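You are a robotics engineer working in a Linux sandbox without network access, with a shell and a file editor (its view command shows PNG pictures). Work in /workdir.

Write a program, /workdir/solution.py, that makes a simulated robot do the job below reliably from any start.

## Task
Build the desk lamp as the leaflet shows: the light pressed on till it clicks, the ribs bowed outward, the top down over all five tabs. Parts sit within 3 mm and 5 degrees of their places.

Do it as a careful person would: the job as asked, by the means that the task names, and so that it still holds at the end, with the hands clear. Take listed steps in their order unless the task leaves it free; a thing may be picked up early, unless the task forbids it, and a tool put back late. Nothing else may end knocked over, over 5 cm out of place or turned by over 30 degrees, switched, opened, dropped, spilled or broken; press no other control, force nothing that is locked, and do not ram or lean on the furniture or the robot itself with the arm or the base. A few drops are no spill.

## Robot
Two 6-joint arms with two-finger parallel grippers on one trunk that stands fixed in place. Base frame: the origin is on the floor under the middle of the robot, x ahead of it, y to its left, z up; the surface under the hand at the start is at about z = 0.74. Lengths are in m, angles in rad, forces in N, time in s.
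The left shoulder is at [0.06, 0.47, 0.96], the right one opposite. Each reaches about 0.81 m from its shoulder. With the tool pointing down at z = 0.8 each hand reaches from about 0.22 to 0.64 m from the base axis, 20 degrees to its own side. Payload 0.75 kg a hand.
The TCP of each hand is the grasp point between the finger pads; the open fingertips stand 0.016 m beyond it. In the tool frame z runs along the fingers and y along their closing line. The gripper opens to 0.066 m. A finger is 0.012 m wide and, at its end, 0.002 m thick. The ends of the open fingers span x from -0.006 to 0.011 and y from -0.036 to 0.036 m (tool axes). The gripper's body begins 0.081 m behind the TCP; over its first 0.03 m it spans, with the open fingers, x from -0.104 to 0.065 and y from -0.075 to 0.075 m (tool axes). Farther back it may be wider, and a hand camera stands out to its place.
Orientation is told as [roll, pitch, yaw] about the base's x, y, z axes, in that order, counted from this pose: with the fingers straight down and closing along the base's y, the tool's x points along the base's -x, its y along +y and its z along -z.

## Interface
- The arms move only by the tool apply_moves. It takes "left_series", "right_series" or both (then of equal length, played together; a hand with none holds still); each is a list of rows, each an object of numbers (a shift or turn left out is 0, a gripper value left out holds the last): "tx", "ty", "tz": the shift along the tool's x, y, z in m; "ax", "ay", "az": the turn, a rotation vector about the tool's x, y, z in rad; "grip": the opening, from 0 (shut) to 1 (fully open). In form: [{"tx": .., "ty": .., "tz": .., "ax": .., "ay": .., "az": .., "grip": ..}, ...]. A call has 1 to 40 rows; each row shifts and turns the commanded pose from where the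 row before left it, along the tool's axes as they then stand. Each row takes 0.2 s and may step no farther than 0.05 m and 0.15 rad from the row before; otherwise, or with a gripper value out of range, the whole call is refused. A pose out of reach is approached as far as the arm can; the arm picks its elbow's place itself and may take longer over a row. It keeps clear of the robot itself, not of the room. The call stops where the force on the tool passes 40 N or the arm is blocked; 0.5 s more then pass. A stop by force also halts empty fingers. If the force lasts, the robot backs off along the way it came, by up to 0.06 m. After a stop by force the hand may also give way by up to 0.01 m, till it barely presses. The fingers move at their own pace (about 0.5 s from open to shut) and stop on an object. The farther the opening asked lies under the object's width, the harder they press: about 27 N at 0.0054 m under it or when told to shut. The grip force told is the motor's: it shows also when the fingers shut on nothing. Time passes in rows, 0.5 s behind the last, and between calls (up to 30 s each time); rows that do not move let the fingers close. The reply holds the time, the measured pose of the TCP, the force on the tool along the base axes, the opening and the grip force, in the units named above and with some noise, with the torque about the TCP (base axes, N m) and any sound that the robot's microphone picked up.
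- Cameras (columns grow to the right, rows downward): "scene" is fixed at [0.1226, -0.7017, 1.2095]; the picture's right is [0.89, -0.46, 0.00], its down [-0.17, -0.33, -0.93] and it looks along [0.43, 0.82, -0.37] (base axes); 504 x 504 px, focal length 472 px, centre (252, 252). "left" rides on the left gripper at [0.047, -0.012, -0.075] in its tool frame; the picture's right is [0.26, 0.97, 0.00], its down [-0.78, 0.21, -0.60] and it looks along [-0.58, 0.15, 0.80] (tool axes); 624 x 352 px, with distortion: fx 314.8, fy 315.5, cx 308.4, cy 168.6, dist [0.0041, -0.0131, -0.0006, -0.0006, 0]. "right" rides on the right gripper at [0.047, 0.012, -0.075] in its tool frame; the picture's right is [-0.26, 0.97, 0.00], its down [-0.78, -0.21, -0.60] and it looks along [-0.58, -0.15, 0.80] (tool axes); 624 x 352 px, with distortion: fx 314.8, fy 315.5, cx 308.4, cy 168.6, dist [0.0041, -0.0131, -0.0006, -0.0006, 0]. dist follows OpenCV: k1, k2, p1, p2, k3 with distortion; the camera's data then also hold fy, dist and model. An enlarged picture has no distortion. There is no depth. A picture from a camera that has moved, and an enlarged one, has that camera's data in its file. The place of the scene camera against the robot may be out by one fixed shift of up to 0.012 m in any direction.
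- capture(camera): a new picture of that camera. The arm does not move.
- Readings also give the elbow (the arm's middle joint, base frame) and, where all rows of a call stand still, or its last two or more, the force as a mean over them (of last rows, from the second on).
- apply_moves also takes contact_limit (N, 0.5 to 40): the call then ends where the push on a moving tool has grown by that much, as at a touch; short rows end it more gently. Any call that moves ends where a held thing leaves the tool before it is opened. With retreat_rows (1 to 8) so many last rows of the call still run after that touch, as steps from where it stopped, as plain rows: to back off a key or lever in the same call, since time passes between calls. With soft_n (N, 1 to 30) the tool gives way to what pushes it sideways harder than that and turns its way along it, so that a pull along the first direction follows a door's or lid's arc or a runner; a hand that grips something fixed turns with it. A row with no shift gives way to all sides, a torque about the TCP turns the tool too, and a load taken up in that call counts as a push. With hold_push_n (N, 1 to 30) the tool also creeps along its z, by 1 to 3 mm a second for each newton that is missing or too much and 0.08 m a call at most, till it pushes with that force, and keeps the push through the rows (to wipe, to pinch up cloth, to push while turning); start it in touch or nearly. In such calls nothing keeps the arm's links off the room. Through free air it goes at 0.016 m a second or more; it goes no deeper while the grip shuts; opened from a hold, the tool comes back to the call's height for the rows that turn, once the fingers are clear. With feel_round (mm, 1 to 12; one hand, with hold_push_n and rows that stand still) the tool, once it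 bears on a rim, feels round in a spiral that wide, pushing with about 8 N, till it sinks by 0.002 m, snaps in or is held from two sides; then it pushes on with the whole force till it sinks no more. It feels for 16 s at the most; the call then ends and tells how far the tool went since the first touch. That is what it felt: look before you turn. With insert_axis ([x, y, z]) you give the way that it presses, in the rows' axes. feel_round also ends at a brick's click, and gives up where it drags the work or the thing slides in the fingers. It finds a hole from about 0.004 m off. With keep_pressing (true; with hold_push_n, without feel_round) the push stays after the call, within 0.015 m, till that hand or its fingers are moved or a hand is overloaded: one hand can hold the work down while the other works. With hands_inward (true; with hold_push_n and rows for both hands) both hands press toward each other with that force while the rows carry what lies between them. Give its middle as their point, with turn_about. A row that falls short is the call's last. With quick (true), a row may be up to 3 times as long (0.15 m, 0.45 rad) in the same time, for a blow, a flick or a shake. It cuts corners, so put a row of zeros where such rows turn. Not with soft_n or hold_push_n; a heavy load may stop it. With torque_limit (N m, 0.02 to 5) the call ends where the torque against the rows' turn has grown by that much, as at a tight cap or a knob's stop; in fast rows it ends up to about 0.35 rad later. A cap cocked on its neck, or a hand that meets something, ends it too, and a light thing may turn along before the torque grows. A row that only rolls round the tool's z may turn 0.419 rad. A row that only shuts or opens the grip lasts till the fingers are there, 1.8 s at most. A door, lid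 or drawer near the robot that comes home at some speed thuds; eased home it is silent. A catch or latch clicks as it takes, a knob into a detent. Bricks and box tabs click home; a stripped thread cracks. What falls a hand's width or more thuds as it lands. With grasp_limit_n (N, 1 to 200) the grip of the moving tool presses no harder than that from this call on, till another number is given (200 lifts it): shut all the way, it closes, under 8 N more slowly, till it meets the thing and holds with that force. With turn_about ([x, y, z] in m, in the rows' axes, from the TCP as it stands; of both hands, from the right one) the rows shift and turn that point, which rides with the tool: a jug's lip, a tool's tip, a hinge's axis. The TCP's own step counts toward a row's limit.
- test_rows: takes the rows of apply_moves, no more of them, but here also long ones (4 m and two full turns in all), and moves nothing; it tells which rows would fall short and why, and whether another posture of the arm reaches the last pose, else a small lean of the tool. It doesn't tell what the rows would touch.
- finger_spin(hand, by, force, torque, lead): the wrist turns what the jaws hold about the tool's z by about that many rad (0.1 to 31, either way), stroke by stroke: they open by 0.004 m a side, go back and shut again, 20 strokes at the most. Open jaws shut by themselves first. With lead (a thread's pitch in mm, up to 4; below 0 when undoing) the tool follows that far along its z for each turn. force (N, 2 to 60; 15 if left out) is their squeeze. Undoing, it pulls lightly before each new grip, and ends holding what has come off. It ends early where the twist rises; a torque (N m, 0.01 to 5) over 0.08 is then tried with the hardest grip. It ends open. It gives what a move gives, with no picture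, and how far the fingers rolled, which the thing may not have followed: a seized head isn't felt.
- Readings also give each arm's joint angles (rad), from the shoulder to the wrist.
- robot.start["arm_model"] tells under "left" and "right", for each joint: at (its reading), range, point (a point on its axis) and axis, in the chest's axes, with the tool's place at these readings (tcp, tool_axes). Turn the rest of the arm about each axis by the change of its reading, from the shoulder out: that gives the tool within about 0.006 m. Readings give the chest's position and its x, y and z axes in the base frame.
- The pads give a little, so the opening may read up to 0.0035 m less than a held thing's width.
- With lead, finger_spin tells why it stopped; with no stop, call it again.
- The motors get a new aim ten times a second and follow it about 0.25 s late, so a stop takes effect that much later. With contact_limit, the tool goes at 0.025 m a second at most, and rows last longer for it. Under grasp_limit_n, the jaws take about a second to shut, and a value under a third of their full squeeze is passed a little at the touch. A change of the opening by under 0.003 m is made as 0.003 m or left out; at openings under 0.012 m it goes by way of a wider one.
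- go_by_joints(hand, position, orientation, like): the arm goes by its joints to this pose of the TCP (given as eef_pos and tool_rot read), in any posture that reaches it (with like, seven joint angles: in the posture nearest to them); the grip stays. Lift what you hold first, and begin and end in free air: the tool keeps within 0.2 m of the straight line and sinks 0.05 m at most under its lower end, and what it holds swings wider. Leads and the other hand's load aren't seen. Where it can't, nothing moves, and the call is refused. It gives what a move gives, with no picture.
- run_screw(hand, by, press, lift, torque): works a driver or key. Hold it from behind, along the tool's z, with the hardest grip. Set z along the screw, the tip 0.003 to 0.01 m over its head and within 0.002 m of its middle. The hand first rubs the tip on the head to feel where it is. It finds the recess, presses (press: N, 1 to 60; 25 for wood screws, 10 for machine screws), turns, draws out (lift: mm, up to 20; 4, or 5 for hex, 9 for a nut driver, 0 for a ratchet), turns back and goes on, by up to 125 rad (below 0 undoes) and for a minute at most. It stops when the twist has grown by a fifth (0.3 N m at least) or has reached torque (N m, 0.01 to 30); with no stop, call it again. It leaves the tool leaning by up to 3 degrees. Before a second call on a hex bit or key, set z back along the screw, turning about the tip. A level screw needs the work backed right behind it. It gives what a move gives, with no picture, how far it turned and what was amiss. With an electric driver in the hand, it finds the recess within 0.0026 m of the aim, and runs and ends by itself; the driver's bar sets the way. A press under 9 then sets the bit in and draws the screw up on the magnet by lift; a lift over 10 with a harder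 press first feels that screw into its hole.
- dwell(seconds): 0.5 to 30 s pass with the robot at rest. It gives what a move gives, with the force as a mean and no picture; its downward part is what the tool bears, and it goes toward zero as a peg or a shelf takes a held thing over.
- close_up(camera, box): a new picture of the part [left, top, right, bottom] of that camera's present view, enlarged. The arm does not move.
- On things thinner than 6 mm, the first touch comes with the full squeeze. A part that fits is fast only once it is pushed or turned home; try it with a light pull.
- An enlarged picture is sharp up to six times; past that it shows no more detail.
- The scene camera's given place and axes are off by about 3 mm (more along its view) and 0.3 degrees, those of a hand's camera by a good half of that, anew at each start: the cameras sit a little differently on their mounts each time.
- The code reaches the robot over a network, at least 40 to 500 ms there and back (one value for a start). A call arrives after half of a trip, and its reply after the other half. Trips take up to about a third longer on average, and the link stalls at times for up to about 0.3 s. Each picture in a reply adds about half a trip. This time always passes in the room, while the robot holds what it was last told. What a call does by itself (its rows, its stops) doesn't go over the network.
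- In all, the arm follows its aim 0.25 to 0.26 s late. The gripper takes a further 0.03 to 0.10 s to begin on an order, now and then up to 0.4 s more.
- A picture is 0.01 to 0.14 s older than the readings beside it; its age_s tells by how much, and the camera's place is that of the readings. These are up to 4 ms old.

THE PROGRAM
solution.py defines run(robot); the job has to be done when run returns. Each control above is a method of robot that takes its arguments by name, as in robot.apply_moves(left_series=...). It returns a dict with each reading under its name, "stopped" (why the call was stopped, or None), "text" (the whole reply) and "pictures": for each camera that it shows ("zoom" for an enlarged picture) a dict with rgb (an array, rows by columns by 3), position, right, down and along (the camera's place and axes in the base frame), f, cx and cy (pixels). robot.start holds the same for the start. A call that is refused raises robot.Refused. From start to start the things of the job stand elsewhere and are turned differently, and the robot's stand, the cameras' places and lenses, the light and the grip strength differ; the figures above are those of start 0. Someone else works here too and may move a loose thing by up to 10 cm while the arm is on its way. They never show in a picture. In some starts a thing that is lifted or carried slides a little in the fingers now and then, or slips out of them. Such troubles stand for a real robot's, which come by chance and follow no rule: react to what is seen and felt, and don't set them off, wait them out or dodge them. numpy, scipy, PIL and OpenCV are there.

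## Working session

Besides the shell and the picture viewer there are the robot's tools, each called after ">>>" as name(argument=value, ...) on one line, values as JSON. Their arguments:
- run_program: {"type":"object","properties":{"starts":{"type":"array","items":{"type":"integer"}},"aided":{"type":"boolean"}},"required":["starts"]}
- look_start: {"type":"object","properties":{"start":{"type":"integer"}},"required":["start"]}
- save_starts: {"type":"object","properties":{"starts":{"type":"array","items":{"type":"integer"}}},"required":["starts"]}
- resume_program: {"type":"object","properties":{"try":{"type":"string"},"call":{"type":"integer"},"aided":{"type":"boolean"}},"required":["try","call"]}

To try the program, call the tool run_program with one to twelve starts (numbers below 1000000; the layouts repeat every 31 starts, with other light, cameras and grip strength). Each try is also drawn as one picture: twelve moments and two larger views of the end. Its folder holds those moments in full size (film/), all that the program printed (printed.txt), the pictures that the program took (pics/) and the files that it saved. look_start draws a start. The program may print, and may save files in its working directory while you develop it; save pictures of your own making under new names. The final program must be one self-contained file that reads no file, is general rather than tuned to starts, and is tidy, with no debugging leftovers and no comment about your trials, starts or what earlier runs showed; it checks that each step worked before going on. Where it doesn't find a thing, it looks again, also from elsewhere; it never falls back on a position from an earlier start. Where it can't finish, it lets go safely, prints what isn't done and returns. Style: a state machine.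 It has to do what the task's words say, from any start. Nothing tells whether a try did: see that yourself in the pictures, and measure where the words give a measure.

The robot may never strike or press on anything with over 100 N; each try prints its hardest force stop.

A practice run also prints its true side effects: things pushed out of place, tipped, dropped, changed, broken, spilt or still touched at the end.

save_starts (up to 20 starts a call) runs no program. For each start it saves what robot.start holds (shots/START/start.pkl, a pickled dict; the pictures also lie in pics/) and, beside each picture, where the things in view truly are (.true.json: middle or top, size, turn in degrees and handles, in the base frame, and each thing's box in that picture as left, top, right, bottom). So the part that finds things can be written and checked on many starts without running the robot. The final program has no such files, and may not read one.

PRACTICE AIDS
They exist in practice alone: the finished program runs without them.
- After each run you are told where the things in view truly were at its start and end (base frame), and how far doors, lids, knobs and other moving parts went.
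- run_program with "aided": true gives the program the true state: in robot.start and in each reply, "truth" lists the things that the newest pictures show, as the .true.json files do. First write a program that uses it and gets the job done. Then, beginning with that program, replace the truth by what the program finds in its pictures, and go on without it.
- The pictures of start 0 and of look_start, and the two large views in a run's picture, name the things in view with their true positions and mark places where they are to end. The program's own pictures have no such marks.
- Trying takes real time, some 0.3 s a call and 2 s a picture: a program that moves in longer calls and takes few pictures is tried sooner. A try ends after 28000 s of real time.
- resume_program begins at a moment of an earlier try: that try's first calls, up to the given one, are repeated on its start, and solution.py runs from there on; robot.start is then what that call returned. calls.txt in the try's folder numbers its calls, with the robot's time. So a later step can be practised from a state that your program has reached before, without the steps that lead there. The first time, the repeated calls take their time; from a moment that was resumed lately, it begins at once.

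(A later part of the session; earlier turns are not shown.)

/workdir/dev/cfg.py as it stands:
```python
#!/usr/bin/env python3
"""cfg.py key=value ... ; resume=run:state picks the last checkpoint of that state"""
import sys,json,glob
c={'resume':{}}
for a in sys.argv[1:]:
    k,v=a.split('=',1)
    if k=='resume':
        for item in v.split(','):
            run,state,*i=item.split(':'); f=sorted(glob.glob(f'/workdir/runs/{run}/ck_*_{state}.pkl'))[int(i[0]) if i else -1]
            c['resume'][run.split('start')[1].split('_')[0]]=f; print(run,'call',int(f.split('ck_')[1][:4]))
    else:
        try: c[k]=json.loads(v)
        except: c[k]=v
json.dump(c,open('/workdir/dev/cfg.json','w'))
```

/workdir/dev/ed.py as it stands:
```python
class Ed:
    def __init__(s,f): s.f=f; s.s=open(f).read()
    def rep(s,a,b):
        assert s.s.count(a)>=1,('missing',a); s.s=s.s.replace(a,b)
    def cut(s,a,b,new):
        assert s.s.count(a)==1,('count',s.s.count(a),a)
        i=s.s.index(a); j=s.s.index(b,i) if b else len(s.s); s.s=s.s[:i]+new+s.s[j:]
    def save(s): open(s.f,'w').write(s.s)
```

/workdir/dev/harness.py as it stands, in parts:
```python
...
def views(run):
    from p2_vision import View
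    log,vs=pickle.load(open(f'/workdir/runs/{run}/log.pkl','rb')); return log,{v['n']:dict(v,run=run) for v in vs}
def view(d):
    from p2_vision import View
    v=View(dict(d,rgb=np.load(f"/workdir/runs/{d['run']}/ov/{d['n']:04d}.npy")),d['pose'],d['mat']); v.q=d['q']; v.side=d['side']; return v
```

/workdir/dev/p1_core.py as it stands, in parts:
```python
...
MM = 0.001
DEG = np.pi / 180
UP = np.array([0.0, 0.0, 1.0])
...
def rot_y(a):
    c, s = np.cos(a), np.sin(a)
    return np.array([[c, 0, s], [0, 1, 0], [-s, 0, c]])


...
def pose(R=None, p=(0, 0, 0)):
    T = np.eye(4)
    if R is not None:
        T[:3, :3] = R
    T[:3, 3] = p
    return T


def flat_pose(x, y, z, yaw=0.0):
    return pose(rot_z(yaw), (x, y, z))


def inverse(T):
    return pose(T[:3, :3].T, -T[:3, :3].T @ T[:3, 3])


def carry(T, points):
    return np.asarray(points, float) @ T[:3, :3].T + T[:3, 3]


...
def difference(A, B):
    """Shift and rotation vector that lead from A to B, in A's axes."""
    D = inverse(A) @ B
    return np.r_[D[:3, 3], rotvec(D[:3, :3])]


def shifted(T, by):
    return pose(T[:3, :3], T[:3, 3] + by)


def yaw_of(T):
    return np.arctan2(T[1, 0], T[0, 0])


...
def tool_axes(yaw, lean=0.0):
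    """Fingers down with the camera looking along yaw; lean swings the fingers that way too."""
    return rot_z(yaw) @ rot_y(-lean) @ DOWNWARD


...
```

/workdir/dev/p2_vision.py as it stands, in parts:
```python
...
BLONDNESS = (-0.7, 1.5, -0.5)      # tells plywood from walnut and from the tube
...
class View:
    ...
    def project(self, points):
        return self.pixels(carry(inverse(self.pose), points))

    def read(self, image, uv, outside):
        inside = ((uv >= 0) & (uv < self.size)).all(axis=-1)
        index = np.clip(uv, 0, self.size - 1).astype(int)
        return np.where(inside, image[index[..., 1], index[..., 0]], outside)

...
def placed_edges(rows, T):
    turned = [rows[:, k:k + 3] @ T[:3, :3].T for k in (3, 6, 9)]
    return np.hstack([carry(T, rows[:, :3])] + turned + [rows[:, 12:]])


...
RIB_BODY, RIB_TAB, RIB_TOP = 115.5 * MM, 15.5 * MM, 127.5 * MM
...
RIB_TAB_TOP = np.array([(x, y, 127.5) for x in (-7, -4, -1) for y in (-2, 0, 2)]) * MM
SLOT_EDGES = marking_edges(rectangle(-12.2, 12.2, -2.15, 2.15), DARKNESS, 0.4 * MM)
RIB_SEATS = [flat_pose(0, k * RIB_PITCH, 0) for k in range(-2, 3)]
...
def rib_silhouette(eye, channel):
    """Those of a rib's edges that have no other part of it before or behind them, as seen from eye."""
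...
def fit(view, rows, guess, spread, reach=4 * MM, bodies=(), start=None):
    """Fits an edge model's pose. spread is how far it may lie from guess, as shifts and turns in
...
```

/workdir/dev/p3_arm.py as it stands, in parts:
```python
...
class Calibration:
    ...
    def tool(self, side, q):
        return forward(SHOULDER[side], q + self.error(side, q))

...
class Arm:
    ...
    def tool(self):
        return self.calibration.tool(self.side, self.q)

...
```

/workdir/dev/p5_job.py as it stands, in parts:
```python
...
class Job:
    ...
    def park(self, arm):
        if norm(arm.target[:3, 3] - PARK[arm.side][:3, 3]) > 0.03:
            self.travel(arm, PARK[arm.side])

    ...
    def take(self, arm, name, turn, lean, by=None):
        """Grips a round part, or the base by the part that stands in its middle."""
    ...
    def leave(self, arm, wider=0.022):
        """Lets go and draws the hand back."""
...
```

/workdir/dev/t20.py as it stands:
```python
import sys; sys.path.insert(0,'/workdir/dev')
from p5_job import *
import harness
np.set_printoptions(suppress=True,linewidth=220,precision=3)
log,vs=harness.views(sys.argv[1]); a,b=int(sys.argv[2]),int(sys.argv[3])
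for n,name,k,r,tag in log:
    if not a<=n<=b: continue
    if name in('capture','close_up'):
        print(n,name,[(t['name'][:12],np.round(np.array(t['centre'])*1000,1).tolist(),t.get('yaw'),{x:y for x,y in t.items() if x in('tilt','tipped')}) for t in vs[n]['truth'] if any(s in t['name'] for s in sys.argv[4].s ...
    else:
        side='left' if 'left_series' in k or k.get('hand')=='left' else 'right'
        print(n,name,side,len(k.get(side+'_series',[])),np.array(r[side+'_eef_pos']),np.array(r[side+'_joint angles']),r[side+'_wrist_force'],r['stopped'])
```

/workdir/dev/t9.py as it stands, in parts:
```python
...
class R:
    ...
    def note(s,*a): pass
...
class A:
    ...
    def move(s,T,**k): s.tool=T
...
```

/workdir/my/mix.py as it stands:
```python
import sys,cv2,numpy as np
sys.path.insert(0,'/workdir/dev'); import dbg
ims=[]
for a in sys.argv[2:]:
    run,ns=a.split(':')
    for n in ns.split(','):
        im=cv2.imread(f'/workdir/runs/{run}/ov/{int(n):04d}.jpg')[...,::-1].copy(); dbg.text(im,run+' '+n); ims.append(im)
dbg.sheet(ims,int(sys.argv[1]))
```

```bash
cd /workdir/dev; python3 t20.py 041_start12 65 72 base; python3 t20.py 041_start16 176 184 base; cat > x_body.py <<'E'
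from p5_job import *
import re
def experiment(job):
    r=job.robot
    # slide tests
    arm=job.left
    for dz,d in ((0,(0.1,0.1)),(2,(-0.08,-0.08)),(5,(0.08,0.08)),(-3,(-0.08,-0.08))):
        start=job.take(arm,'base',0,0.0); held=inverse(arm.tool)@start
        site=shifted(start,np.r_[d,0]); site[2,3]=BASE.level
        arm.move(shifted(site,dz*MM*UP)@inverse(held),speed=0.06)
        r.note('SLID',dz,difference(site,arm.tool@held)[:3]/MM,arm.force,arm.width/MM)
        job.at['base']=flat_pose(*(arm.tool@held)[:2,3],BASE.level,yaw_of(site)); job.leave(arm)
    job.park(arm)
    for side,sg in (('left',1),('right',-1)):
        arm=job.arms[side]
        for lean,yaw in ((0.9,0.0),(0.9,-0.9*sg),(0.0,0.0)):
          for y in (0.05,0.15,0.22,0.3,0.38):
            for z in (0.92,1.0,1.1,1.2):
                R=tool_axes(yaw,lean); A=pose(R,np.array([0.30,sg*y,z])+R[:,2]*HAND)
                poses=[A]+[shifted(A,(-0.01*k,0,0)) for k in range(1,26)]
                rows=[];c=arm.command
                for T in poses:
                    rows.append(dict(zip(("tx","ty","tz","ax","ay","az"),difference(c,T).tolist()))); c=T
                try: t=r._r.test_rows(**{side+'_series':rows})['text']
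                except Exception as e: t='REF '+str(e)
                r.note(side,lean,yaw,y,z,t[:330].replace('\n',' / '))
E
./cfg.py resume=041_start12:place_base:1 x=x_body
```

```text
65 apply_moves left 6 [0.325 0.123 0.778] [ 0.934  0.572  0.     1.735 -0.044  0.822 -0.072] [-0.2, 0.7, 0.4] None
66 apply_moves left 1 [0.325 0.122 0.778] [ 0.932  0.572  0.     1.737 -0.042  0.82  -0.075] [-1.0, -0.5, 0.3] None
67 close_up [('lamp base', [325.0, 132.0, 756.0], -176.0, {'tilt': 0})]
68 apply_moves left 22 [0.438 0.281 0.778] [ 0.471  0.538  0.     1.805 -0.024  0.787 -0.562] [-5.0, -6.2, 8.1] None
69 apply_moves left 2 [0.438 0.28  0.779] [ 0.473  0.536  0.     1.805 -0.024  0.785 -0.562] [-0.6, -2.1, 0.0] None
70 apply_moves left 1 [0.437 0.279 0.779] [ 0.475  0.536  0.     1.805 -0.021  0.787 -0.562] [0.7, -0.4, 1.6] None
71 apply_moves left 10 [0.44  0.282 0.87 ] [ 0.471  0.358  0.     1.738 -0.031  1.03  -0.559] [-0.1, 0.4, 0.6] None
72 apply_moves left 1 [0.441 0.282 0.87 ] [ 0.471  0.358  0.     1.738 -0.031  1.026 -0.559] [1.4, -0.1, 0.3] None
176 apply_moves right 2 [ 0.343 -0.005  0.758] [ 0.974  0.733  0.     1.915 -0.335 -0.44   0.155] [1.2, 1.4, -0.3] None
177 apply_moves right 1 [ 0.342 -0.005  0.757] [ 0.974  0.733  0.     1.915 -0.34  -0.435  0.157] [0.3, 1.4, -0.4] None
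178 apply_moves right 9 [ 0.31  -0.068  0.813] [ 0.944  0.452  0.     2.232 -0.372 -0.475  0.171] [-0.1, 0.9, -1.3] None
179 apply_moves right 1 [ 0.31  -0.068  0.813] [ 0.944  0.452  0.     2.232 -0.372 -0.475  0.169] [1.0, 0.7, -0.3] None
180 close_up [('lamp base', [475.0, 287.0, 756.0], 83.0, {'tilt': 0})]
181 apply_moves right 9 [ 0.315 -0.07   0.983] [ 0.942  0.005  0.     2.103 -2.313 -0.197  2.143] [0.3, 0.5, 0.5] None
183 apply_moves left 1 [0.325 0.518 1.03 ] [-0.185 -0.272  0.     1.96   0.009  1.484 -0.115] [1.0, -0.8, -0.4] None
184 apply_moves right 1 [ 0.315 -0.07   0.983] [ 0.942  0.005  0.     2.103 -2.311 -0.197  2.142] [0.0, 1.5, 0.4] None
041_start12 call 53
```

>>> resume_program(try="041_start12", call=53, aided=true)

```text
start 12: the program ran to its end; ended at 243 s after 199 calls; force stops 0; side effects: none; picture: runs/046_start12/film.png
truly, at the start (base frame, m): lamp base middle [0.325, 0.133, 0.756], turned -176.0 degrees; shade tube middle [0.561, 0.191, 0.795], turned -163.0 degrees; plywood rib middle [0.501, 0.036, 0.816], turned 164.0 degrees; plywood rib middle [0.488, -0.009, 0.816], turned 164.0 degrees; plywood rib middle [0.475, -0.053, 0.816], turned 164.0 degrees; plywood rib middle [0.462, -0.097, 0.816], turned 164.0 degrees; plywood rib middle [0.449, -0.141, 0.816], turned 164.0 degrees; lamp top middle [0.673, 0.46, 0.753], turned -41.0 degrees; puck light middle [0.398, 0.263, 0.753], turned -61.0 degrees; slotted block middle [0.482, -0.055, 0.75], turned -106.0 degrees
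truly, at the end (base frame, m): lamp base middle [0.349, 0.162, 0.756], turned -179.0 degrees; shade tube middle [0.561, 0.191, 0.795], turned -163.0 degrees; plywood rib middle [0.501, 0.036, 0.816], turned 164.0 degrees; plywood rib middle [0.488, -0.009, 0.816], turned 164.0 degrees; plywood rib middle [0.475, -0.053, 0.816], turned 164.0 degrees; plywood rib middle [0.462, -0.097, 0.816], turned 164.0 degrees; plywood rib middle [0.449, -0.141, 0.816], turned 164.0 degrees; lamp top middle [0.673, 0.46, 0.753], turned -41.0 degrees; puck light middle [0.357, 0.405, 0.753], turned -41.0 degrees
```

```bash
cd /workdir/runs; grep -E "SLID|>>|in hand" 046_start12/notes.txt | cut -c1-200; grep -E "\| ?[0-9]* (left|right) " 046_start12/notes.txt | cut -c1-330 | head -70
```

```text
67|117   in hand base [0.6 0.0 16.5]
68|122 SLID 0 [-13.7 -6.9 -0.4] [-3.9 -1.9 -1.2] 15.5
87|149   in hand base [3.7 0.1 16.4]
88|153 SLID 2 [7.4 5.2 -0.2] [1.1 5.4 -1.3] 15.5
106|177   in hand base [1.8 0.0 16.5]
107|182 SLID 5 [-5.3 1.2 0.3] [0.4 -1.2 -6.4] 15.5
125|206   in hand base [2.5 0.0 16.5]
126|210 SLID -3 [19.1 7.0 -0.6] [3.5 5.0 3.8] 15.5
132|220 left 0.900 0.000 0.050 0.920 left hand would fall short: row 19, 20, 21, 22, 23, 24, 25, 26 (row 19: the arm would meet the robot's body; short by 0.006 m and 0.0 rad; no clear posture reaches the last pose from here)
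132|220 left 0.900 0.000 0.050 1.000 every row is in reach
132|220 left 0.900 0.000 0.050 1.100 every row is in reach
132|220 left 0.900 0.000 0.050 1.200 every row is in reach
132|220 left 0.900 0.000 0.150 0.920 left hand would fall short: row 19, 20, 21, 22, 23, 24, 25, 26 (row 19: the arm would meet the robot's body; short by 0.007 m and 0.0 rad; no clear posture reaches the last pose from here)
132|220 left 0.900 0.000 0.150 1.000 every row is in reach
132|220 left 0.900 0.000 0.150 1.100 every row is in reach
132|220 left 0.900 0.000 0.150 1.200 every row is in reach
132|220 left 0.900 0.000 0.220 0.920 left hand would fall short: row 19, 20, 21, 22, 23, 24, 25, 26 (row 19: the arm would meet the robot's body; short by 0.007 m and 0.0 rad; no clear posture reaches the last pose from here)
132|220 left 0.900 0.000 0.220 1.000 every row is in reach
132|220 left 0.900 0.000 0.220 1.100 every row is in reach
132|220 left 0.900 0.000 0.220 1.200 every row is in reach
132|220 left 0.900 0.000 0.300 0.920 left hand would fall short: row 19, 20, 21, 22, 23, 24, 25, 26 (row 19: the arm would meet the robot's body; short by 0.006 m and 0.0 rad; no clear posture reaches the last pose from here)
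132|220 left 0.900 0.000 0.300 1.000 every row is in reach
132|220 left 0.900 0.000 0.300 1.100 every row is in reach
132|220 left 0.900 0.000 0.300 1.200 every row is in reach
132|220 left 0.900 0.000 0.380 0.920 left hand would fall short: row 9, 10, 11, 12, 13, 14, 15, 16, 17, 18, 19, 20, 21, 22, 23, 24, 25, 26 (row 9: joint 6 at its end (1 is at the shoulder); short by 0.01 m and 0.0 rad; no clear posture reaches the last pose from here)
132|220 left 0.900 0.000 0.380 1.000 left hand would fall short: row 25, 26 (row 25: the arm would meet the robot's body; short by 0.004 m and 0.0 rad; no clear posture reaches the last pose from here; it does with the tool turned by [0.0, 0.262, 0.0] rad about the base axes)
132|220 left 0.900 0.000 0.380 1.100 every row is in reach
132|220 left 0.900 0.000 0.380 1.200 every row is in reach
132|220 left 0.900 -0.900 0.050 0.920 left hand would fall short: row 13, 14, 15, 16, 17, 18, 19, 20, 21, 22, 23, 24, 25, 26 (row 13: the arm would meet the robot's body; short by 0.004 m and 0.0 rad; no clear posture reaches the last pose from here)
132|220 left 0.900 -0.900 0.050 1.000 every row is in reach
132|220 left 0.900 -0.900 0.050 1.100 every row is in reach
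132|220 left 0.900 -0.900 0.050 1.200 every row is in reach
132|220 left 0.900 -0.900 0.150 0.920 left hand would fall short: row 1, 2, 3, 13, 14, 15, 16, 17, 18, 19, 20, 21, 22, 23, 24, 25, 26 (row 1: the arm can't take that pose from this posture; short by 0.135 m and 0.279 rad; no clear posture reaches the last pose from here)
132|220 left 0.900 -0.900 0.150 1.000 left hand would fall short: row 1, 2, 3, 4, 5 (row 1: the arm can't take that pose from this posture; short by 0.046 m and 0.105 rad; another posture of the arm reaches the last pose)
132|220 left 0.900 -0.900 0.150 1.100 every row is in reach
132|220 left 0.900 -0.900 0.150 1.200 every row is in reach
132|220 left 0.900 -0.900 0.220 0.920 left hand would fall short: row 1, 6, 7, 8, 9, 10, 11, 12, 13, 14, 15, 16, 17, 18, 19, 20, 21, 22, 23, 24, 25, 26 (row 1: the arm can't take that pose from this posture; short by 0.131 m and 0.332 rad; no clear posture reaches the last pose from here)
132|220 left 0.900 -0.900 0.220 1.000 left hand would fall short: row 7, 8, 9, 10, 11, 12, 13, 14, 15, 16, 17, 18, 19, 20, 21, 22, 23, 24, 25, 26 (row 7: joint 4, 6 at its end (1 is at the shoulder); short by 0.013 m and 0.017 rad; another posture of the arm reaches the last pose)
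132|220 left 0.900 -0.900 0.220 1.100 every row is in reach
132|220 left 0.900 -0.900 0.220 1.200 every row is in reach
132|220 left 0.900 -0.900 0.300 0.920 left hand would fall short: row 9, 10, 11, 12, 13, 14, 15, 16, 17, 18, 19, 20, 21, 22, 23, 24, 25, 26 (row 9: joint 6 at its end (1 is at the shoulder); short by 0.012 m and 0.017 rad; no clear posture reaches the last pose from here)
132|220 left 0.900 -0.900 0.300 1.000 left hand would fall short: row 13, 14, 15, 16, 17, 18, 19, 20, 21, 22, 23, 24, 25, 26 (row 13: joint 4, 6 at its end (1 is at the shoulder); short by 0.011 m and 0.017 rad; another posture of the arm reaches the last pose)
132|220 left 0.900 -0.900 0.300 1.100 every row is in reach
132|220 left 0.900 -0.900 0.300 1.200 every row is in reach
132|220 left 0.900 -0.900 0.380 0.920 left hand would fall short: row 9, 10, 11, 12, 13, 14, 15, 16, 17, 18, 19, 20, 21, 22, 23, 24, 25, 26 (row 9: joint 6 at its end (1 is at the shoulder); short by 0.012 m and 0.017 rad; no clear posture reaches the last pose from here)
132|220 left 0.900 -0.900 0.380 1.000 left hand would fall short: row 19, 20, 21, 22, 23, 24, 25, 26 (row 19: joint 4, 6 at its end (1 is at the shoulder); short by 0.01 m and 0.017 rad; another posture of the arm reaches the last pose)
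132|220 left 0.900 -0.900 0.380 1.100 every row is in reach
132|220 left 0.900 -0.900 0.380 1.200 every row is in reach
132|220 left 0.000 0.000 0.050 0.920 left hand would fall short: row 7, 8, 9, 10, 11, 12, 13, 14, 15, 16, 17, 18, 19, 20, 21, 22, 23, 24, 25, 26 (row 7: the arm would meet the robot's body; short by 0.004 m and 0.0 rad; no clear posture reaches the last pose from here)
132|220 left 0.000 0.000 0.050 1.000 left hand would fall short: row 12, 13, 14, 15, 16, 17, 18, 19, 20, 21, 22, 23, 24, 25, 26 (row 12: the arm would meet the robot's body; short by 0.006 m and 0.0 rad; no clear posture reaches the last pose from here)
132|220 left 0.000 0.000 0.050 1.100 every row is in reach
132|220 left 0.000 0.000 0.050 1.200 every row is in reach
132|220 left 0.000 0.000 0.150 0.920 left hand would fall short: row 7, 8, 9, 10, 11, 12, 13, 14, 15, 16, 17, 18, 19, 20, 21, 22, 23, 24, 25, 26 (row 7: the arm would meet the robot's body; short by 0.004 m and 0.0 rad; no clear posture reaches the last pose from here)
132|220 left 0.000 0.000 0.150 1.000 left hand would fall short: row 12, 13, 14, 15, 16, 17, 18, 19, 20, 21, 22, 23, 24, 25, 26 (row 12: the arm would meet the robot's body; short by 0.007 m and 0.0 rad; no clear posture reaches the last pose from here)
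132|220 left 0.000 0.000 0.150 1.100 every row is in reach
132|220 left 0.000 0.000 0.150 1.200 every row is in reach
132|220 left 0.000 0.000 0.220 0.920 left hand would fall short: row 8, 9, 10, 11, 12, 13, 14, 15, 16, 17, 18, 19, 20, 21, 22, 23, 24, 25, 26 (row 8: the arm would meet the robot's body; short by 0.013 m and 0.0 rad; no clear posture reaches the last pose from here)
132|220 left 0.000 0.000 0.220 1.000 left hand would fall short: row 12, 13, 14, 15, 16, 17, 18, 19, 20, 21, 22, 23, 24, 25, 26 (row 12: the arm would meet the robot's body; short by 0.007 m and 0.0 rad; no clear posture reaches the last pose from here)
132|220 left 0.000 0.000 0.220 1.100 every row is in reach
132|220 left 0.000 0.000 0.220 1.200 every row is in reach
132|220 left 0.000 0.000 0.300 0.920 left hand would fall short: row 8, 9, 10, 11, 12, 13, 14, 15, 16, 17, 18, 19, 20, 21, 22, 23, 24, 25, 26 (row 8: the arm would meet the robot's body; short by 0.013 m and 0.0 rad; no clear posture reaches the last pose from here)
132|220 left 0.000 0.000 0.300 1.000 left hand would fall short: row 12, 13, 14, 15, 16, 17, 18, 19, 20, 21, 22, 23, 24, 25, 26 (row 12: the arm would meet the robot's body; short by 0.007 m and 0.0 rad; no clear posture reaches the last pose from here)
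132|220 left 0.000 0.000 0.300 1.100 every row is in reach
132|220 left 0.000 0.000 0.300 1.200 every row is in reach
132|220 left 0.000 0.000 0.380 0.920 left hand would fall short: row 8, 9, 10, 11, 12, 13, 14, 15, 16, 17, 18, 19, 20, 21, 22, 23, 24, 25, 26 (row 8: the arm would meet the robot's body; short by 0.013 m and 0.0 rad; no clear posture reaches the last pose from here)
132|220 left 0.000 0.000 0.380 1.000 left hand would fall short: row 12, 13, 14, 15, 16, 17, 18, 19, 20, 21, 22, 23, 24, 25, 26 (row 12: the arm would meet the robot's body; short by 0.008 m and 0.0 rad; no clear posture reaches the last pose from here)
132|220 left 0.000 0.000 0.380 1.100 left hand would fall short: row 15, 16, 17, 18, 19, 20, 21, 22, 23, 24, 25, 26 (row 15: the arm would meet the robot's body; short by 0.008 m and 0.0 rad; no clear posture reaches the last pose from here)
132|220 left 0.000 0.000 0.380 1.200 every row is in reach
132|220 right 0.900 0.000 0.050 0.920 right hand would fall short: row 19, 20, 21, 22, 23, 24, 25, 26 (row 19: the arm would meet the robot's body; short by 0.007 m and 0.0 rad; no clear posture reaches the last pose from here)
132|220 right 0.900 0.000 0.050 1.000 every row is in reach
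132|220 right 0.900 0.000 0.050 1.100 every row is in reach
132|220 right 0.900 0.000 0.050 1.200 every row is in reach
132|220 right 0.900 0.000 0.150 0.920 right hand would fall short: row 19, 20, 21, 22, 23, 24, 25, 26 (row 19: the arm would meet the robot's body; short by 0.007 m and 0.0 rad; no clear posture reaches the last pose from here)
132|220 right 0.900 0.000 0.150 1.000 every row is in reach
132|220 right 0.900 0.000 0.150 1.100 every row is in reach
132|220 right 0.900 0.000 0.150 1.200 every row is in reach
132|220 right 0.900 0.000 0.220 0.920 right hand would fall short: row 19, 20, 21, 22, 23, 24, 25, 26 (row 19: the arm would meet the robot's body; short by 0.006 m and 0.0 rad; no clear posture reaches the last pose from here)
132|220 right 0.900 0.000 0.220 1.000 every row is in reach
```

```bash
cd /workdir/dev; for i in 1 2 3 4 5; do cp p${i}_*.py old_p${i}_v3.py; done; python3 - <<'E'
from ed import Ed
e=Ed('p2_vision.py')
e.rep('''SLOT_EDGES = marking''','''RIB_SHOULDER = np.array([(x, y, 115.5) for x in np.linspace(2.3, 7.7, 10) for y in (-1.2, -0.4, 0.4, 1.2)]) * MM
RIB_BY_SHOULDER = np.array([(x, y, z) for d in np.linspace(0.3, 2.5, 5) for x, z in ((8 + 0.3 * d, 115.5 - d), (2, 115.5 + d))
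                            for y in (-1.2, -0.4, 0.4, 1.2)]) * MM
SLOT_EDGES = marking''')
e.s+='''

def fit_rib(view, guess, about, spread, reach, lowest=-1.0):
    """Fits a rib's outline, from that height of it up; spread counts at the point that it turns about."""
    rows = rib_silhouette(carry(inverse(guess), view.pose[:3, 3]), BLONDNESS)
    pivot = pose(None, carry(inverse(guess), about))
    rows = placed_edges(rows[(rows[:, 2] > lowest) & (rows[:, 2] < 0.1)], inverse(pivot))
    T, share, count = fit(view, rows, guess @ pivot, spread, reach)
    return T @ inverse(pivot), share, count


def find_shoulder(view, T):
    """A held rib's pose, slid along its length till its shoulder lies on the band of shade that the hand casts there."""
    slides = np.arange(-16, 8, 0.1)[:, None] * MM * UP
    brightness = np.log(cv2.GaussianBlur(view.colour.mean(axis=2), (0, 0), 1.0))

    def seen(points):
        u, v = np.moveaxis(view.project(carry(T, points + slides[:, None])) - 0.5, -1, 0)
        return ndimage.map_coordinates(brightness, [v, u], order=1, mode="nearest").mean(axis=1)

    shade = seen(RIB_BY_SHOULDER) - seen(RIB_SHOULDER)
    view.shade = shade.max()  # DBG
    return T @ pose(None, slides[shade.argmax()]) if shade.max() > 0.06 else T
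'''
e.save()
E
cat > t22.py <<'E'
import sys; sys.path.insert(0,'/workdir/dev')
from p5_job import *
import harness,dbg,time
np.set_printoptions(suppress=True,linewidth=220,precision=2)
UPR=np.array([3*MM,3*MM,0.05*MM,0.01,0.0005,0.01]); PIV=np.array([0.05*MM,1*MM,0.05*MM,0.01,0.15,0.01])
def est(full,zoom,T,tool,spread,pitches):
    pads=carry(tool,(0.003,0,0.008)); res=[]
    for p in pitches:
        P=pose(None,carry(inverse(T),pads)); G=T@P@pose(rot_y(p))@inverse(P)
        res.append(fit_rib(full,G,pads,spread,4*MM))
    T,share,count=max(res,key=lambda r:r[2])
    for _ in range(3):
        T,share,count=fit_rib(full,find_shoulder(full,T),pads,spread,3*MM)
    return fit_rib(zoom,T,pads,spread,1.2*MM),[r[2] for r in res]
for run in ('042_start7','043_start18','044_start1','045_start28'):
    log,vs=harness.views(run); ref=None
    for n,name,k,r,tag in log:
        if name!='pose': continue
        full,mid,zoom=[harness.view(vs[i]) for i in (n-2,n-1,n)]; tool=k['tool']
        if ref is None: (T,_,_),_=est(full,zoom,tool@k['held'],tool,UPR,[0]); ref=inverse(tool)@T
        tr=[t for t in vs[n]['truth'] if 'rib' in t['name'] and t['centre'][2]>0.83][0]
        out=[]; t0=time.time()
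        for dz in (0,11,-4):
            (T,share,count),cs=est(full,zoom,tool@ref@pose(None,dz*MM*UP),tool,PIV,[0,0.12,-0.12,0.24,-0.24])
            D=difference(ref@pose(None,-RIB_TAB*UP),inverse(tool)@T@pose(None,-RIB_TAB*UP))
            out.append('%.1f %s %.2f'%(difference(k['seat'],T)[4]/DEG,D[:3]/MM,share))
        print(run,n,'true',tr['tilt'],' | '.join(out),cs,'%.1f'%((time.time()-t0)/3))
E
python3 t22.py
```

```text
042_start7 287 true 0 0.1 [-0.34 -0.   -0.08] 0.87 | 0.1 [-0.32  0.   -0.17] 0.93 | 0.1 [-0.32  0.   -0.08] 0.95 [158, 156, 120, 132, 114] 0.6
042_start7 294 true 1 -0.6 [ 0.65 -0.12 -0.06] 0.91 | -0.6 [ 0.57 -0.13 -0.15] 0.94 | -0.6 [ 0.63 -0.13 -0.15] 0.95 [152, 152, 124, 134, 125] 0.5
042_start7 301 true 2 -2.2 [ 2.92 -0.14  0.1 ] 0.95 | -2.2 [ 2.92 -0.14  0.1 ] 0.94 | -2.2 [ 2.92 -0.14  0.1 ] 0.95 [157, 121, 154, 114, 155] 0.5
042_start7 308 true 3 -3.3 [ 4.28 -0.13  0.34] 0.86 | -3.2 [ 4.25 -0.14  0.24] 0.89 | -3.3 [ 4.28 -0.13  0.34] 0.87 [113, 118, 113, 115, 113] 0.7
042_start7 315 true 6 -5.9 [ 8.41 -0.16  0.69] 0.94 | -5.8 [ 8.4  -0.15  0.69] 0.93 | -5.8 [ 8.34 -0.17  0.69] 0.90 [109, 109, 108, 108, 105] 0.8
042_start7 322 true 11 -11.2 [15.67 -0.16  1.92] 0.96 | -11.2 [15.68 -0.16  1.91] 1.00 | -11.2 [15.7  -0.16  1.92] 0.99 [93, 94, 95, 93, 94] 0.6
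042_start7 329 true 19 -18.6 [25.55 -0.17  4.68] 0.97 | -18.6 [25.56 -0.16  4.78] 0.95 | -18.6 [25.54 -0.17  4.67] 0.95 [77, 77, 77, 73, 78] 0.8
043_start18 261 true 1 0.4 [-0.23 -0.02 -0.18] 0.79 | 0.4 [-0.26 -0.05 -0.28] 0.79 | 0.4 [-0.27 -0.03 -0.17] 0.78 [125, 125, 98, 101, 91] 0.7
043_start18 268 true 1 0.6 [-0.49  0.07 -0.05] 0.89 | 0.7 [-0.59  0.06 -0.15] 0.89 | 0.6 [-0.5   0.06 -0.05] 0.90 [143, 142, 112, 119, 110] 0.7
043_start18 275 true 2 1.5 [-2.    0.1   0.12] 0.82 | 1.6 [-2.09  0.08  0.03] 0.84 | 1.6 [-2.17  0.06  0.15] 0.84 [143, 144, 103, 108, 100] 0.8
043_start18 282 true 3 2.6 [-3.56  0.17  0.54] 0.89 | 2.5 [-3.53  0.17  0.53] 0.92 | 2.6 [-3.55  0.18  0.54] 0.89 [151, 151, 118, 122, 113] 0.7
043_start18 289 true 5 3.7 [-4.77  0.18  0.73] 0.89 | 3.7 [-4.83  0.19  0.74] 0.87 | 3.7 [-4.79  0.17  0.74] 0.87 [129, 129, 98, 106, 92] 0.7
043_start18 296 true 6 5.1 [-7.08  0.3   1.25] 0.90 | 5.1 [-7.17  0.29  1.16] 0.91 | 5.1 [-7.08  0.3   1.25] 0.88 [143, 134, 105, 110, 100] 0.8
043_start18 303 true 8 7.3 [-10.55   0.38   2.  ] 0.91 | 7.4 [-10.59   0.38   2.  ] 0.93 | 7.3 [-10.56   0.37   2.  ] 0.93 [119, 118, 93, 98, 88] 0.7
044_start1 397 true 0 0.1 [-0.06  0.    0.01] 0.94 | 0.1 [-0.11  0.    0.01] 0.96 | 0.1 [-0.09  0.    0.01] 0.97 [160, 162, 124, 147, 119] 0.7
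044_start1 404 true 1 0.6 [-0.34 -0.1  -0.06] 0.93 | -3.6 [4.79 0.55 9.89] 0.88 | 0.6 [-0.3  -0.09  0.04] 0.93 [147, 150, 113, 134, 112] 0.8
044_start1 411 true 1 0.5 [-0.31 -0.08  0.14] 0.92 | 0.5 [-0.36 -0.08  0.04] 0.93 | 0.4 [-0.31 -0.08  0.14] 0.93 [156, 157, 118, 141, 111] 0.5
044_start1 418 true 2 1.6 [-1.68 -0.11  0.52] 0.90 | 1.6 [-1.72 -0.11  0.42] 0.92 | 1.6 [-1.71 -0.11  0.52] 0.92 [147, 147, 108, 131, 108] 0.6
044_start1 425 true 3 2.1 [-2.53 -0.11  0.54] 0.89 | 2.1 [-2.52 -0.11  0.44] 0.94 | 2.0 [-2.46 -0.11  0.53] 0.91 [144, 142, 107, 132, 105] 0.6
044_start1 432 true 4 3.7 [-4.68 -0.06  1.01] 0.91 | 3.8 [-4.76 -0.06  0.92] 0.87 | 3.7 [-4.63 -0.06  1.  ] 0.91 [143, 142, 104, 130, 101] 0.5
044_start1 439 true 6 5.7 [-8.03  0.31  2.  ] 0.91 | 5.7 [-8.14  0.3   1.82] 0.93 | 5.6 [-8.    0.31  2.1 ] 0.91 [139, 140, 103, 126, 102] 0.5
045_start28 230 true 1 0.1 [-0.12  0.01  0.01] 0.93 | -3.9 [ 4.83  0.57 10.41] 0.87 | 0.2 [-0.2   0.01  0.02] 0.92 [157, 160, 128, 138, 124] 0.5
045_start28 237 true 1 -0.0 [-0.04  0.14  0.3 ] 0.91 | -8.2 [ 9.27  1.13 17.  ] 0.82 | -0.1 [0.05 0.15 0.29] 0.91 [164, 164, 136, 142, 133] 0.5
045_start28 244 true 1 0.1 [-0.14  0.17  0.01] 0.90 | -8.4 [ 9.53  1.22 17.4 ] 0.75 | 0.1 [-0.21  0.17 -0.08] 0.91 [160, 161, 127, 137, 122] 0.5
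045_start28 251 true 1 0.2 [-0.27  0.17  0.22] 0.92 | -8.7 [ 9.76  1.23 17.71] 0.76 | 0.1 [-0.16  0.17  0.11] 0.89 [163, 164, 132, 145, 129] 0.5
045_start28 258 true 1 0.1 [-0.33  0.13  0.13] 0.91 | -8.5 [ 9.48  1.15 17.5 ] 0.79 | 0.0 [-0.27  0.13  0.13] 0.91 [171, 171, 135, 148, 129] 0.5
045_start28 265 true 1 -0.1 [0.17 0.22 1.18] 0.88 | -8.5 [ 9.62  1.22 17.8 ] 0.79 | -0.1 [0.16 0.21 1.09] 0.89 [169, 170, 136, 140, 131] 0.5
045_start28 272 true 1 -0.4 [0.16 0.16 1.28] 0.89 | -7.6 [ 8.46  1.06 16.5 ] 0.82 | -0.4 [0.17 0.17 1.29] 0.89 [169, 169, 134, 145, 125] 0.5
```

```bash
cd /workdir/dev; python3 - <<'E'
s=open('t22.py').read()
a=s.index('def est'); b=s.index("for run in")
s=s[:a]+'''def est(full,zoom,T,tool,spread,pitches):
    pads=carry(tool,(0.003,0,0.008)); res=[]
    first=spread if spread is UPR else np.array([0.05*MM,0.02*MM,0.05*MM,0.0003,0.15,0.0003])
    for reach in (8,5,3,2):
        T,share,count=fit_rib(full,find_shoulder(full,T),pads,first,reach*MM); res.append(round(full.shade,2))
    return fit_rib(zoom,T,pads,spread,1.2*MM),res
'''+s[b:]
open('t22.py','w').write(s)
E
python3 t22.py; python3 /workdir/my/mix.py 2 045_start28:228,263 044_start1:395,437
```

```text
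042_start7 287 true 0 0.1 [-0.32  0.    0.03] 0.94 | 0.1 [-0.32  0.    0.03] 0.94 | 0.1 [-0.32  0.    0.03] 0.94 [np.float32(0.46), np.float32(0.46), np.float32(0.46), np.float32(0.46)] 0.3
042_start7 294 true 1 -0.6 [ 0.58 -0.12 -0.13] 0.92 | -0.6 [ 0.58 -0.12 -0.13] 0.92 | -0.6 [ 0.58 -0.12 -0.13] 0.92 [np.float32(0.45), np.float32(0.46), np.float32(0.46), np.float32(0.46)] 0.4
042_start7 301 true 2 -2.2 [ 2.9  -0.14  0.02] 0.93 | -2.2 [ 2.9  -0.14  0.02] 0.93 | -2.2 [ 2.9  -0.14  0.02] 0.93 [np.float32(0.38), np.float32(0.43), np.float32(0.42), np.float32(0.42)] 0.5
042_start7 308 true 3 -3.2 [ 4.26 -0.13  0.26] 0.88 | -3.2 [ 4.26 -0.13  0.26] 0.88 | -3.2 [ 4.26 -0.13  0.26] 0.88 [np.float32(0.32), np.float32(0.38), np.float32(0.37), np.float32(0.37)] 0.3
042_start7 315 true 6 -5.8 [ 8.33 -0.17  0.61] 0.94 | -5.8 [ 8.33 -0.17  0.61] 0.94 | -5.8 [ 8.33 -0.17  0.61] 0.94 [np.float32(0.25), np.float32(0.39), np.float32(0.39), np.float32(0.39)] 0.4
042_start7 322 true 11 -11.1 [15.56 -0.16  1.71] 0.96 | -11.1 [15.6  -0.17  1.62] 0.99 | -11.1 [15.57 -0.17  1.61] 0.99 [np.float32(0.04), np.float32(0.44), np.float32(0.43), np.float32(0.43)] 0.4
042_start7 329 true 19 -18.6 [25.52 -0.15  4.56] 0.97 | -18.6 [25.52 -0.15  4.56] 0.97 | -18.6 [25.48 -0.15  4.55] 0.95 [np.float32(0.03), np.float32(0.23), np.float32(0.23), np.float32(0.23)] 0.4
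043_start18 261 true 1 0.6 [-0.4  -0.02 -0.14] 0.84 | 0.6 [-0.4  -0.02 -0.14] 0.84 | 0.6 [-0.4  -0.02 -0.14] 0.84 [np.float32(0.37), np.float32(0.37), np.float32(0.37), np.float32(0.37)] 0.5
043_start18 268 true 1 0.8 [-0.67  0.06  0.08] 0.93 | 0.8 [-0.67  0.06  0.08] 0.93 | 0.8 [-0.67  0.06  0.08] 0.93 [np.float32(0.38), np.float32(0.38), np.float32(0.38), np.float32(0.38)] 0.5
043_start18 275 true 2 1.7 [-2.2   0.08  0.28] 0.88 | 1.7 [-2.2   0.08  0.28] 0.88 | 1.7 [-2.2   0.08  0.28] 0.88 [np.float32(0.36), np.float32(0.36), np.float32(0.36), np.float32(0.36)] 0.4
043_start18 282 true 3 2.7 [-3.63  0.16  0.69] 0.89 | 2.7 [-3.63  0.16  0.69] 0.89 | 2.7 [-3.63  0.16  0.69] 0.89 [np.float32(0.38), np.float32(0.41), np.float32(0.41), np.float32(0.41)] 0.5
043_start18 289 true 5 3.9 [-4.93  0.12  0.89] 0.90 | 3.9 [-4.93  0.12  0.89] 0.90 | 3.9 [-4.93  0.12  0.89] 0.90 [np.float32(0.31), np.float32(0.37), np.float32(0.37), np.float32(0.37)] 0.4
043_start18 296 true 6 5.3 [-7.27  0.31  1.53] 0.90 | 5.3 [-7.27  0.31  1.53] 0.90 | 5.3 [-7.27  0.31  1.53] 0.90 [np.float32(0.26), np.float32(0.4), np.float32(0.39), np.float32(0.4)] 0.4
043_start18 303 true 8 7.4 [-10.61   0.33   2.24] 0.89 | 7.4 [-10.61   0.33   2.24] 0.89 | 7.4 [-10.61   0.33   2.24] 0.89 [np.float32(0.14), np.float32(0.38), np.float32(0.36), np.float32(0.37)] 0.4
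044_start1 397 true 0 0.1 [-0.14  0.    0.04] 0.97 | 0.1 [-0.14  0.    0.04] 0.97 | 0.1 [-0.14  0.    0.04] 0.97 [np.float32(0.33), np.float32(0.33), np.float32(0.32), np.float32(0.32)] 0.3
044_start1 404 true 1 0.6 [-0.33 -0.1   0.09] 0.93 | 0.6 [-0.33 -0.1   0.09] 0.93 | 0.6 [-0.33 -0.1   0.09] 0.93 [np.float32(0.29), np.float32(0.29), np.float32(0.29), np.float32(0.29)] 0.4
044_start1 411 true 1 0.5 [-0.36 -0.08  0.18] 0.90 | 0.5 [-0.36 -0.08  0.18] 0.90 | 0.5 [-0.36 -0.08  0.18] 0.90 [np.float32(0.31), np.float32(0.3), np.float32(0.3), np.float32(0.3)] 0.4
044_start1 418 true 2 1.7 [-1.83 -0.11  0.48] 0.90 | 1.7 [-1.83 -0.11  0.48] 0.90 | 1.7 [-1.83 -0.11  0.48] 0.90 [np.float32(0.28), np.float32(0.27), np.float32(0.27), np.float32(0.27)] 0.4
044_start1 425 true 3 2.1 [-2.5  -0.11  0.59] 0.91 | 2.1 [-2.5  -0.11  0.59] 0.91 | 2.1 [-2.5  -0.11  0.59] 0.91 [np.float32(0.27), np.float32(0.26), np.float32(0.26), np.float32(0.26)] 0.4
044_start1 432 true 4 3.9 [-4.83 -0.05  1.1 ] 0.86 | 3.9 [-4.83 -0.05  1.1 ] 0.86 | 3.9 [-4.83 -0.05  1.1 ] 0.86 [np.float32(0.25), np.float32(0.23), np.float32(0.24), np.float32(0.24)] 0.4
044_start1 439 true 6 5.9 [-8.19  0.32  2.28] 0.90 | 5.9 [-8.19  0.32  2.28] 0.90 | 5.9 [-8.19  0.32  2.28] 0.90 [np.float32(0.14), np.float32(0.19), np.float32(0.2), np.float32(0.19)] 0.4
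045_start28 230 true 1 0.2 [-0.23  0.01  0.05] 0.96 | 0.2 [-0.23  0.01  0.05] 0.96 | 0.2 [-0.23  0.01  0.05] 0.96 [np.float32(0.13), np.float32(0.13), np.float32(0.13), np.float32(0.13)] 0.4
045_start28 237 true 1 0.1 [-0.19  0.13  0.23] 0.96 | 0.1 [-0.19  0.13  0.23] 0.96 | 0.1 [-0.19  0.13  0.23] 0.96 [np.float32(0.12), np.float32(0.12), np.float32(0.12), np.float32(0.12)] 0.4
045_start28 244 true 1 0.2 [-0.3   0.17  0.14] 0.98 | 0.2 [-0.3   0.17  0.14] 0.98 | 0.2 [-0.3   0.17  0.14] 0.98 [np.float32(0.15), np.float32(0.15), np.float32(0.15), np.float32(0.15)] 0.3
045_start28 251 true 1 0.2 [-0.29  0.17  0.24] 0.95 | 0.2 [-0.29  0.17  0.24] 0.95 | 0.2 [-0.29  0.17  0.24] 0.95 [np.float32(0.14), np.float32(0.14), np.float32(0.14), np.float32(0.14)] 0.3
045_start28 258 true 1 0.2 [-0.32  0.14  0.44] 0.96 | 0.2 [-0.32  0.14  0.44] 0.96 | 0.2 [-0.32  0.14  0.44] 0.96 [np.float32(0.1), np.float32(0.1), np.float32(0.1), np.float32(0.1)] 0.3
045_start28 265 true 1 -0.1 [0.12 0.21 1.09] 0.91 | -0.1 [0.12 0.21 1.09] 0.91 | -0.1 [0.12 0.21 1.09] 0.91 [np.float32(0.14), np.float32(0.14), np.float32(0.14), np.float32(0.14)] 0.4
045_start28 272 true 1 -0.3 [0.09 0.14 1.19] 0.88 | -0.3 [0.09 0.14 1.19] 0.88 | -0.3 [0.09 0.14 1.19] 0.88 [np.float32(0.12), np.float32(0.12), np.float32(0.12), np.float32(0.12)] 0.4
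```

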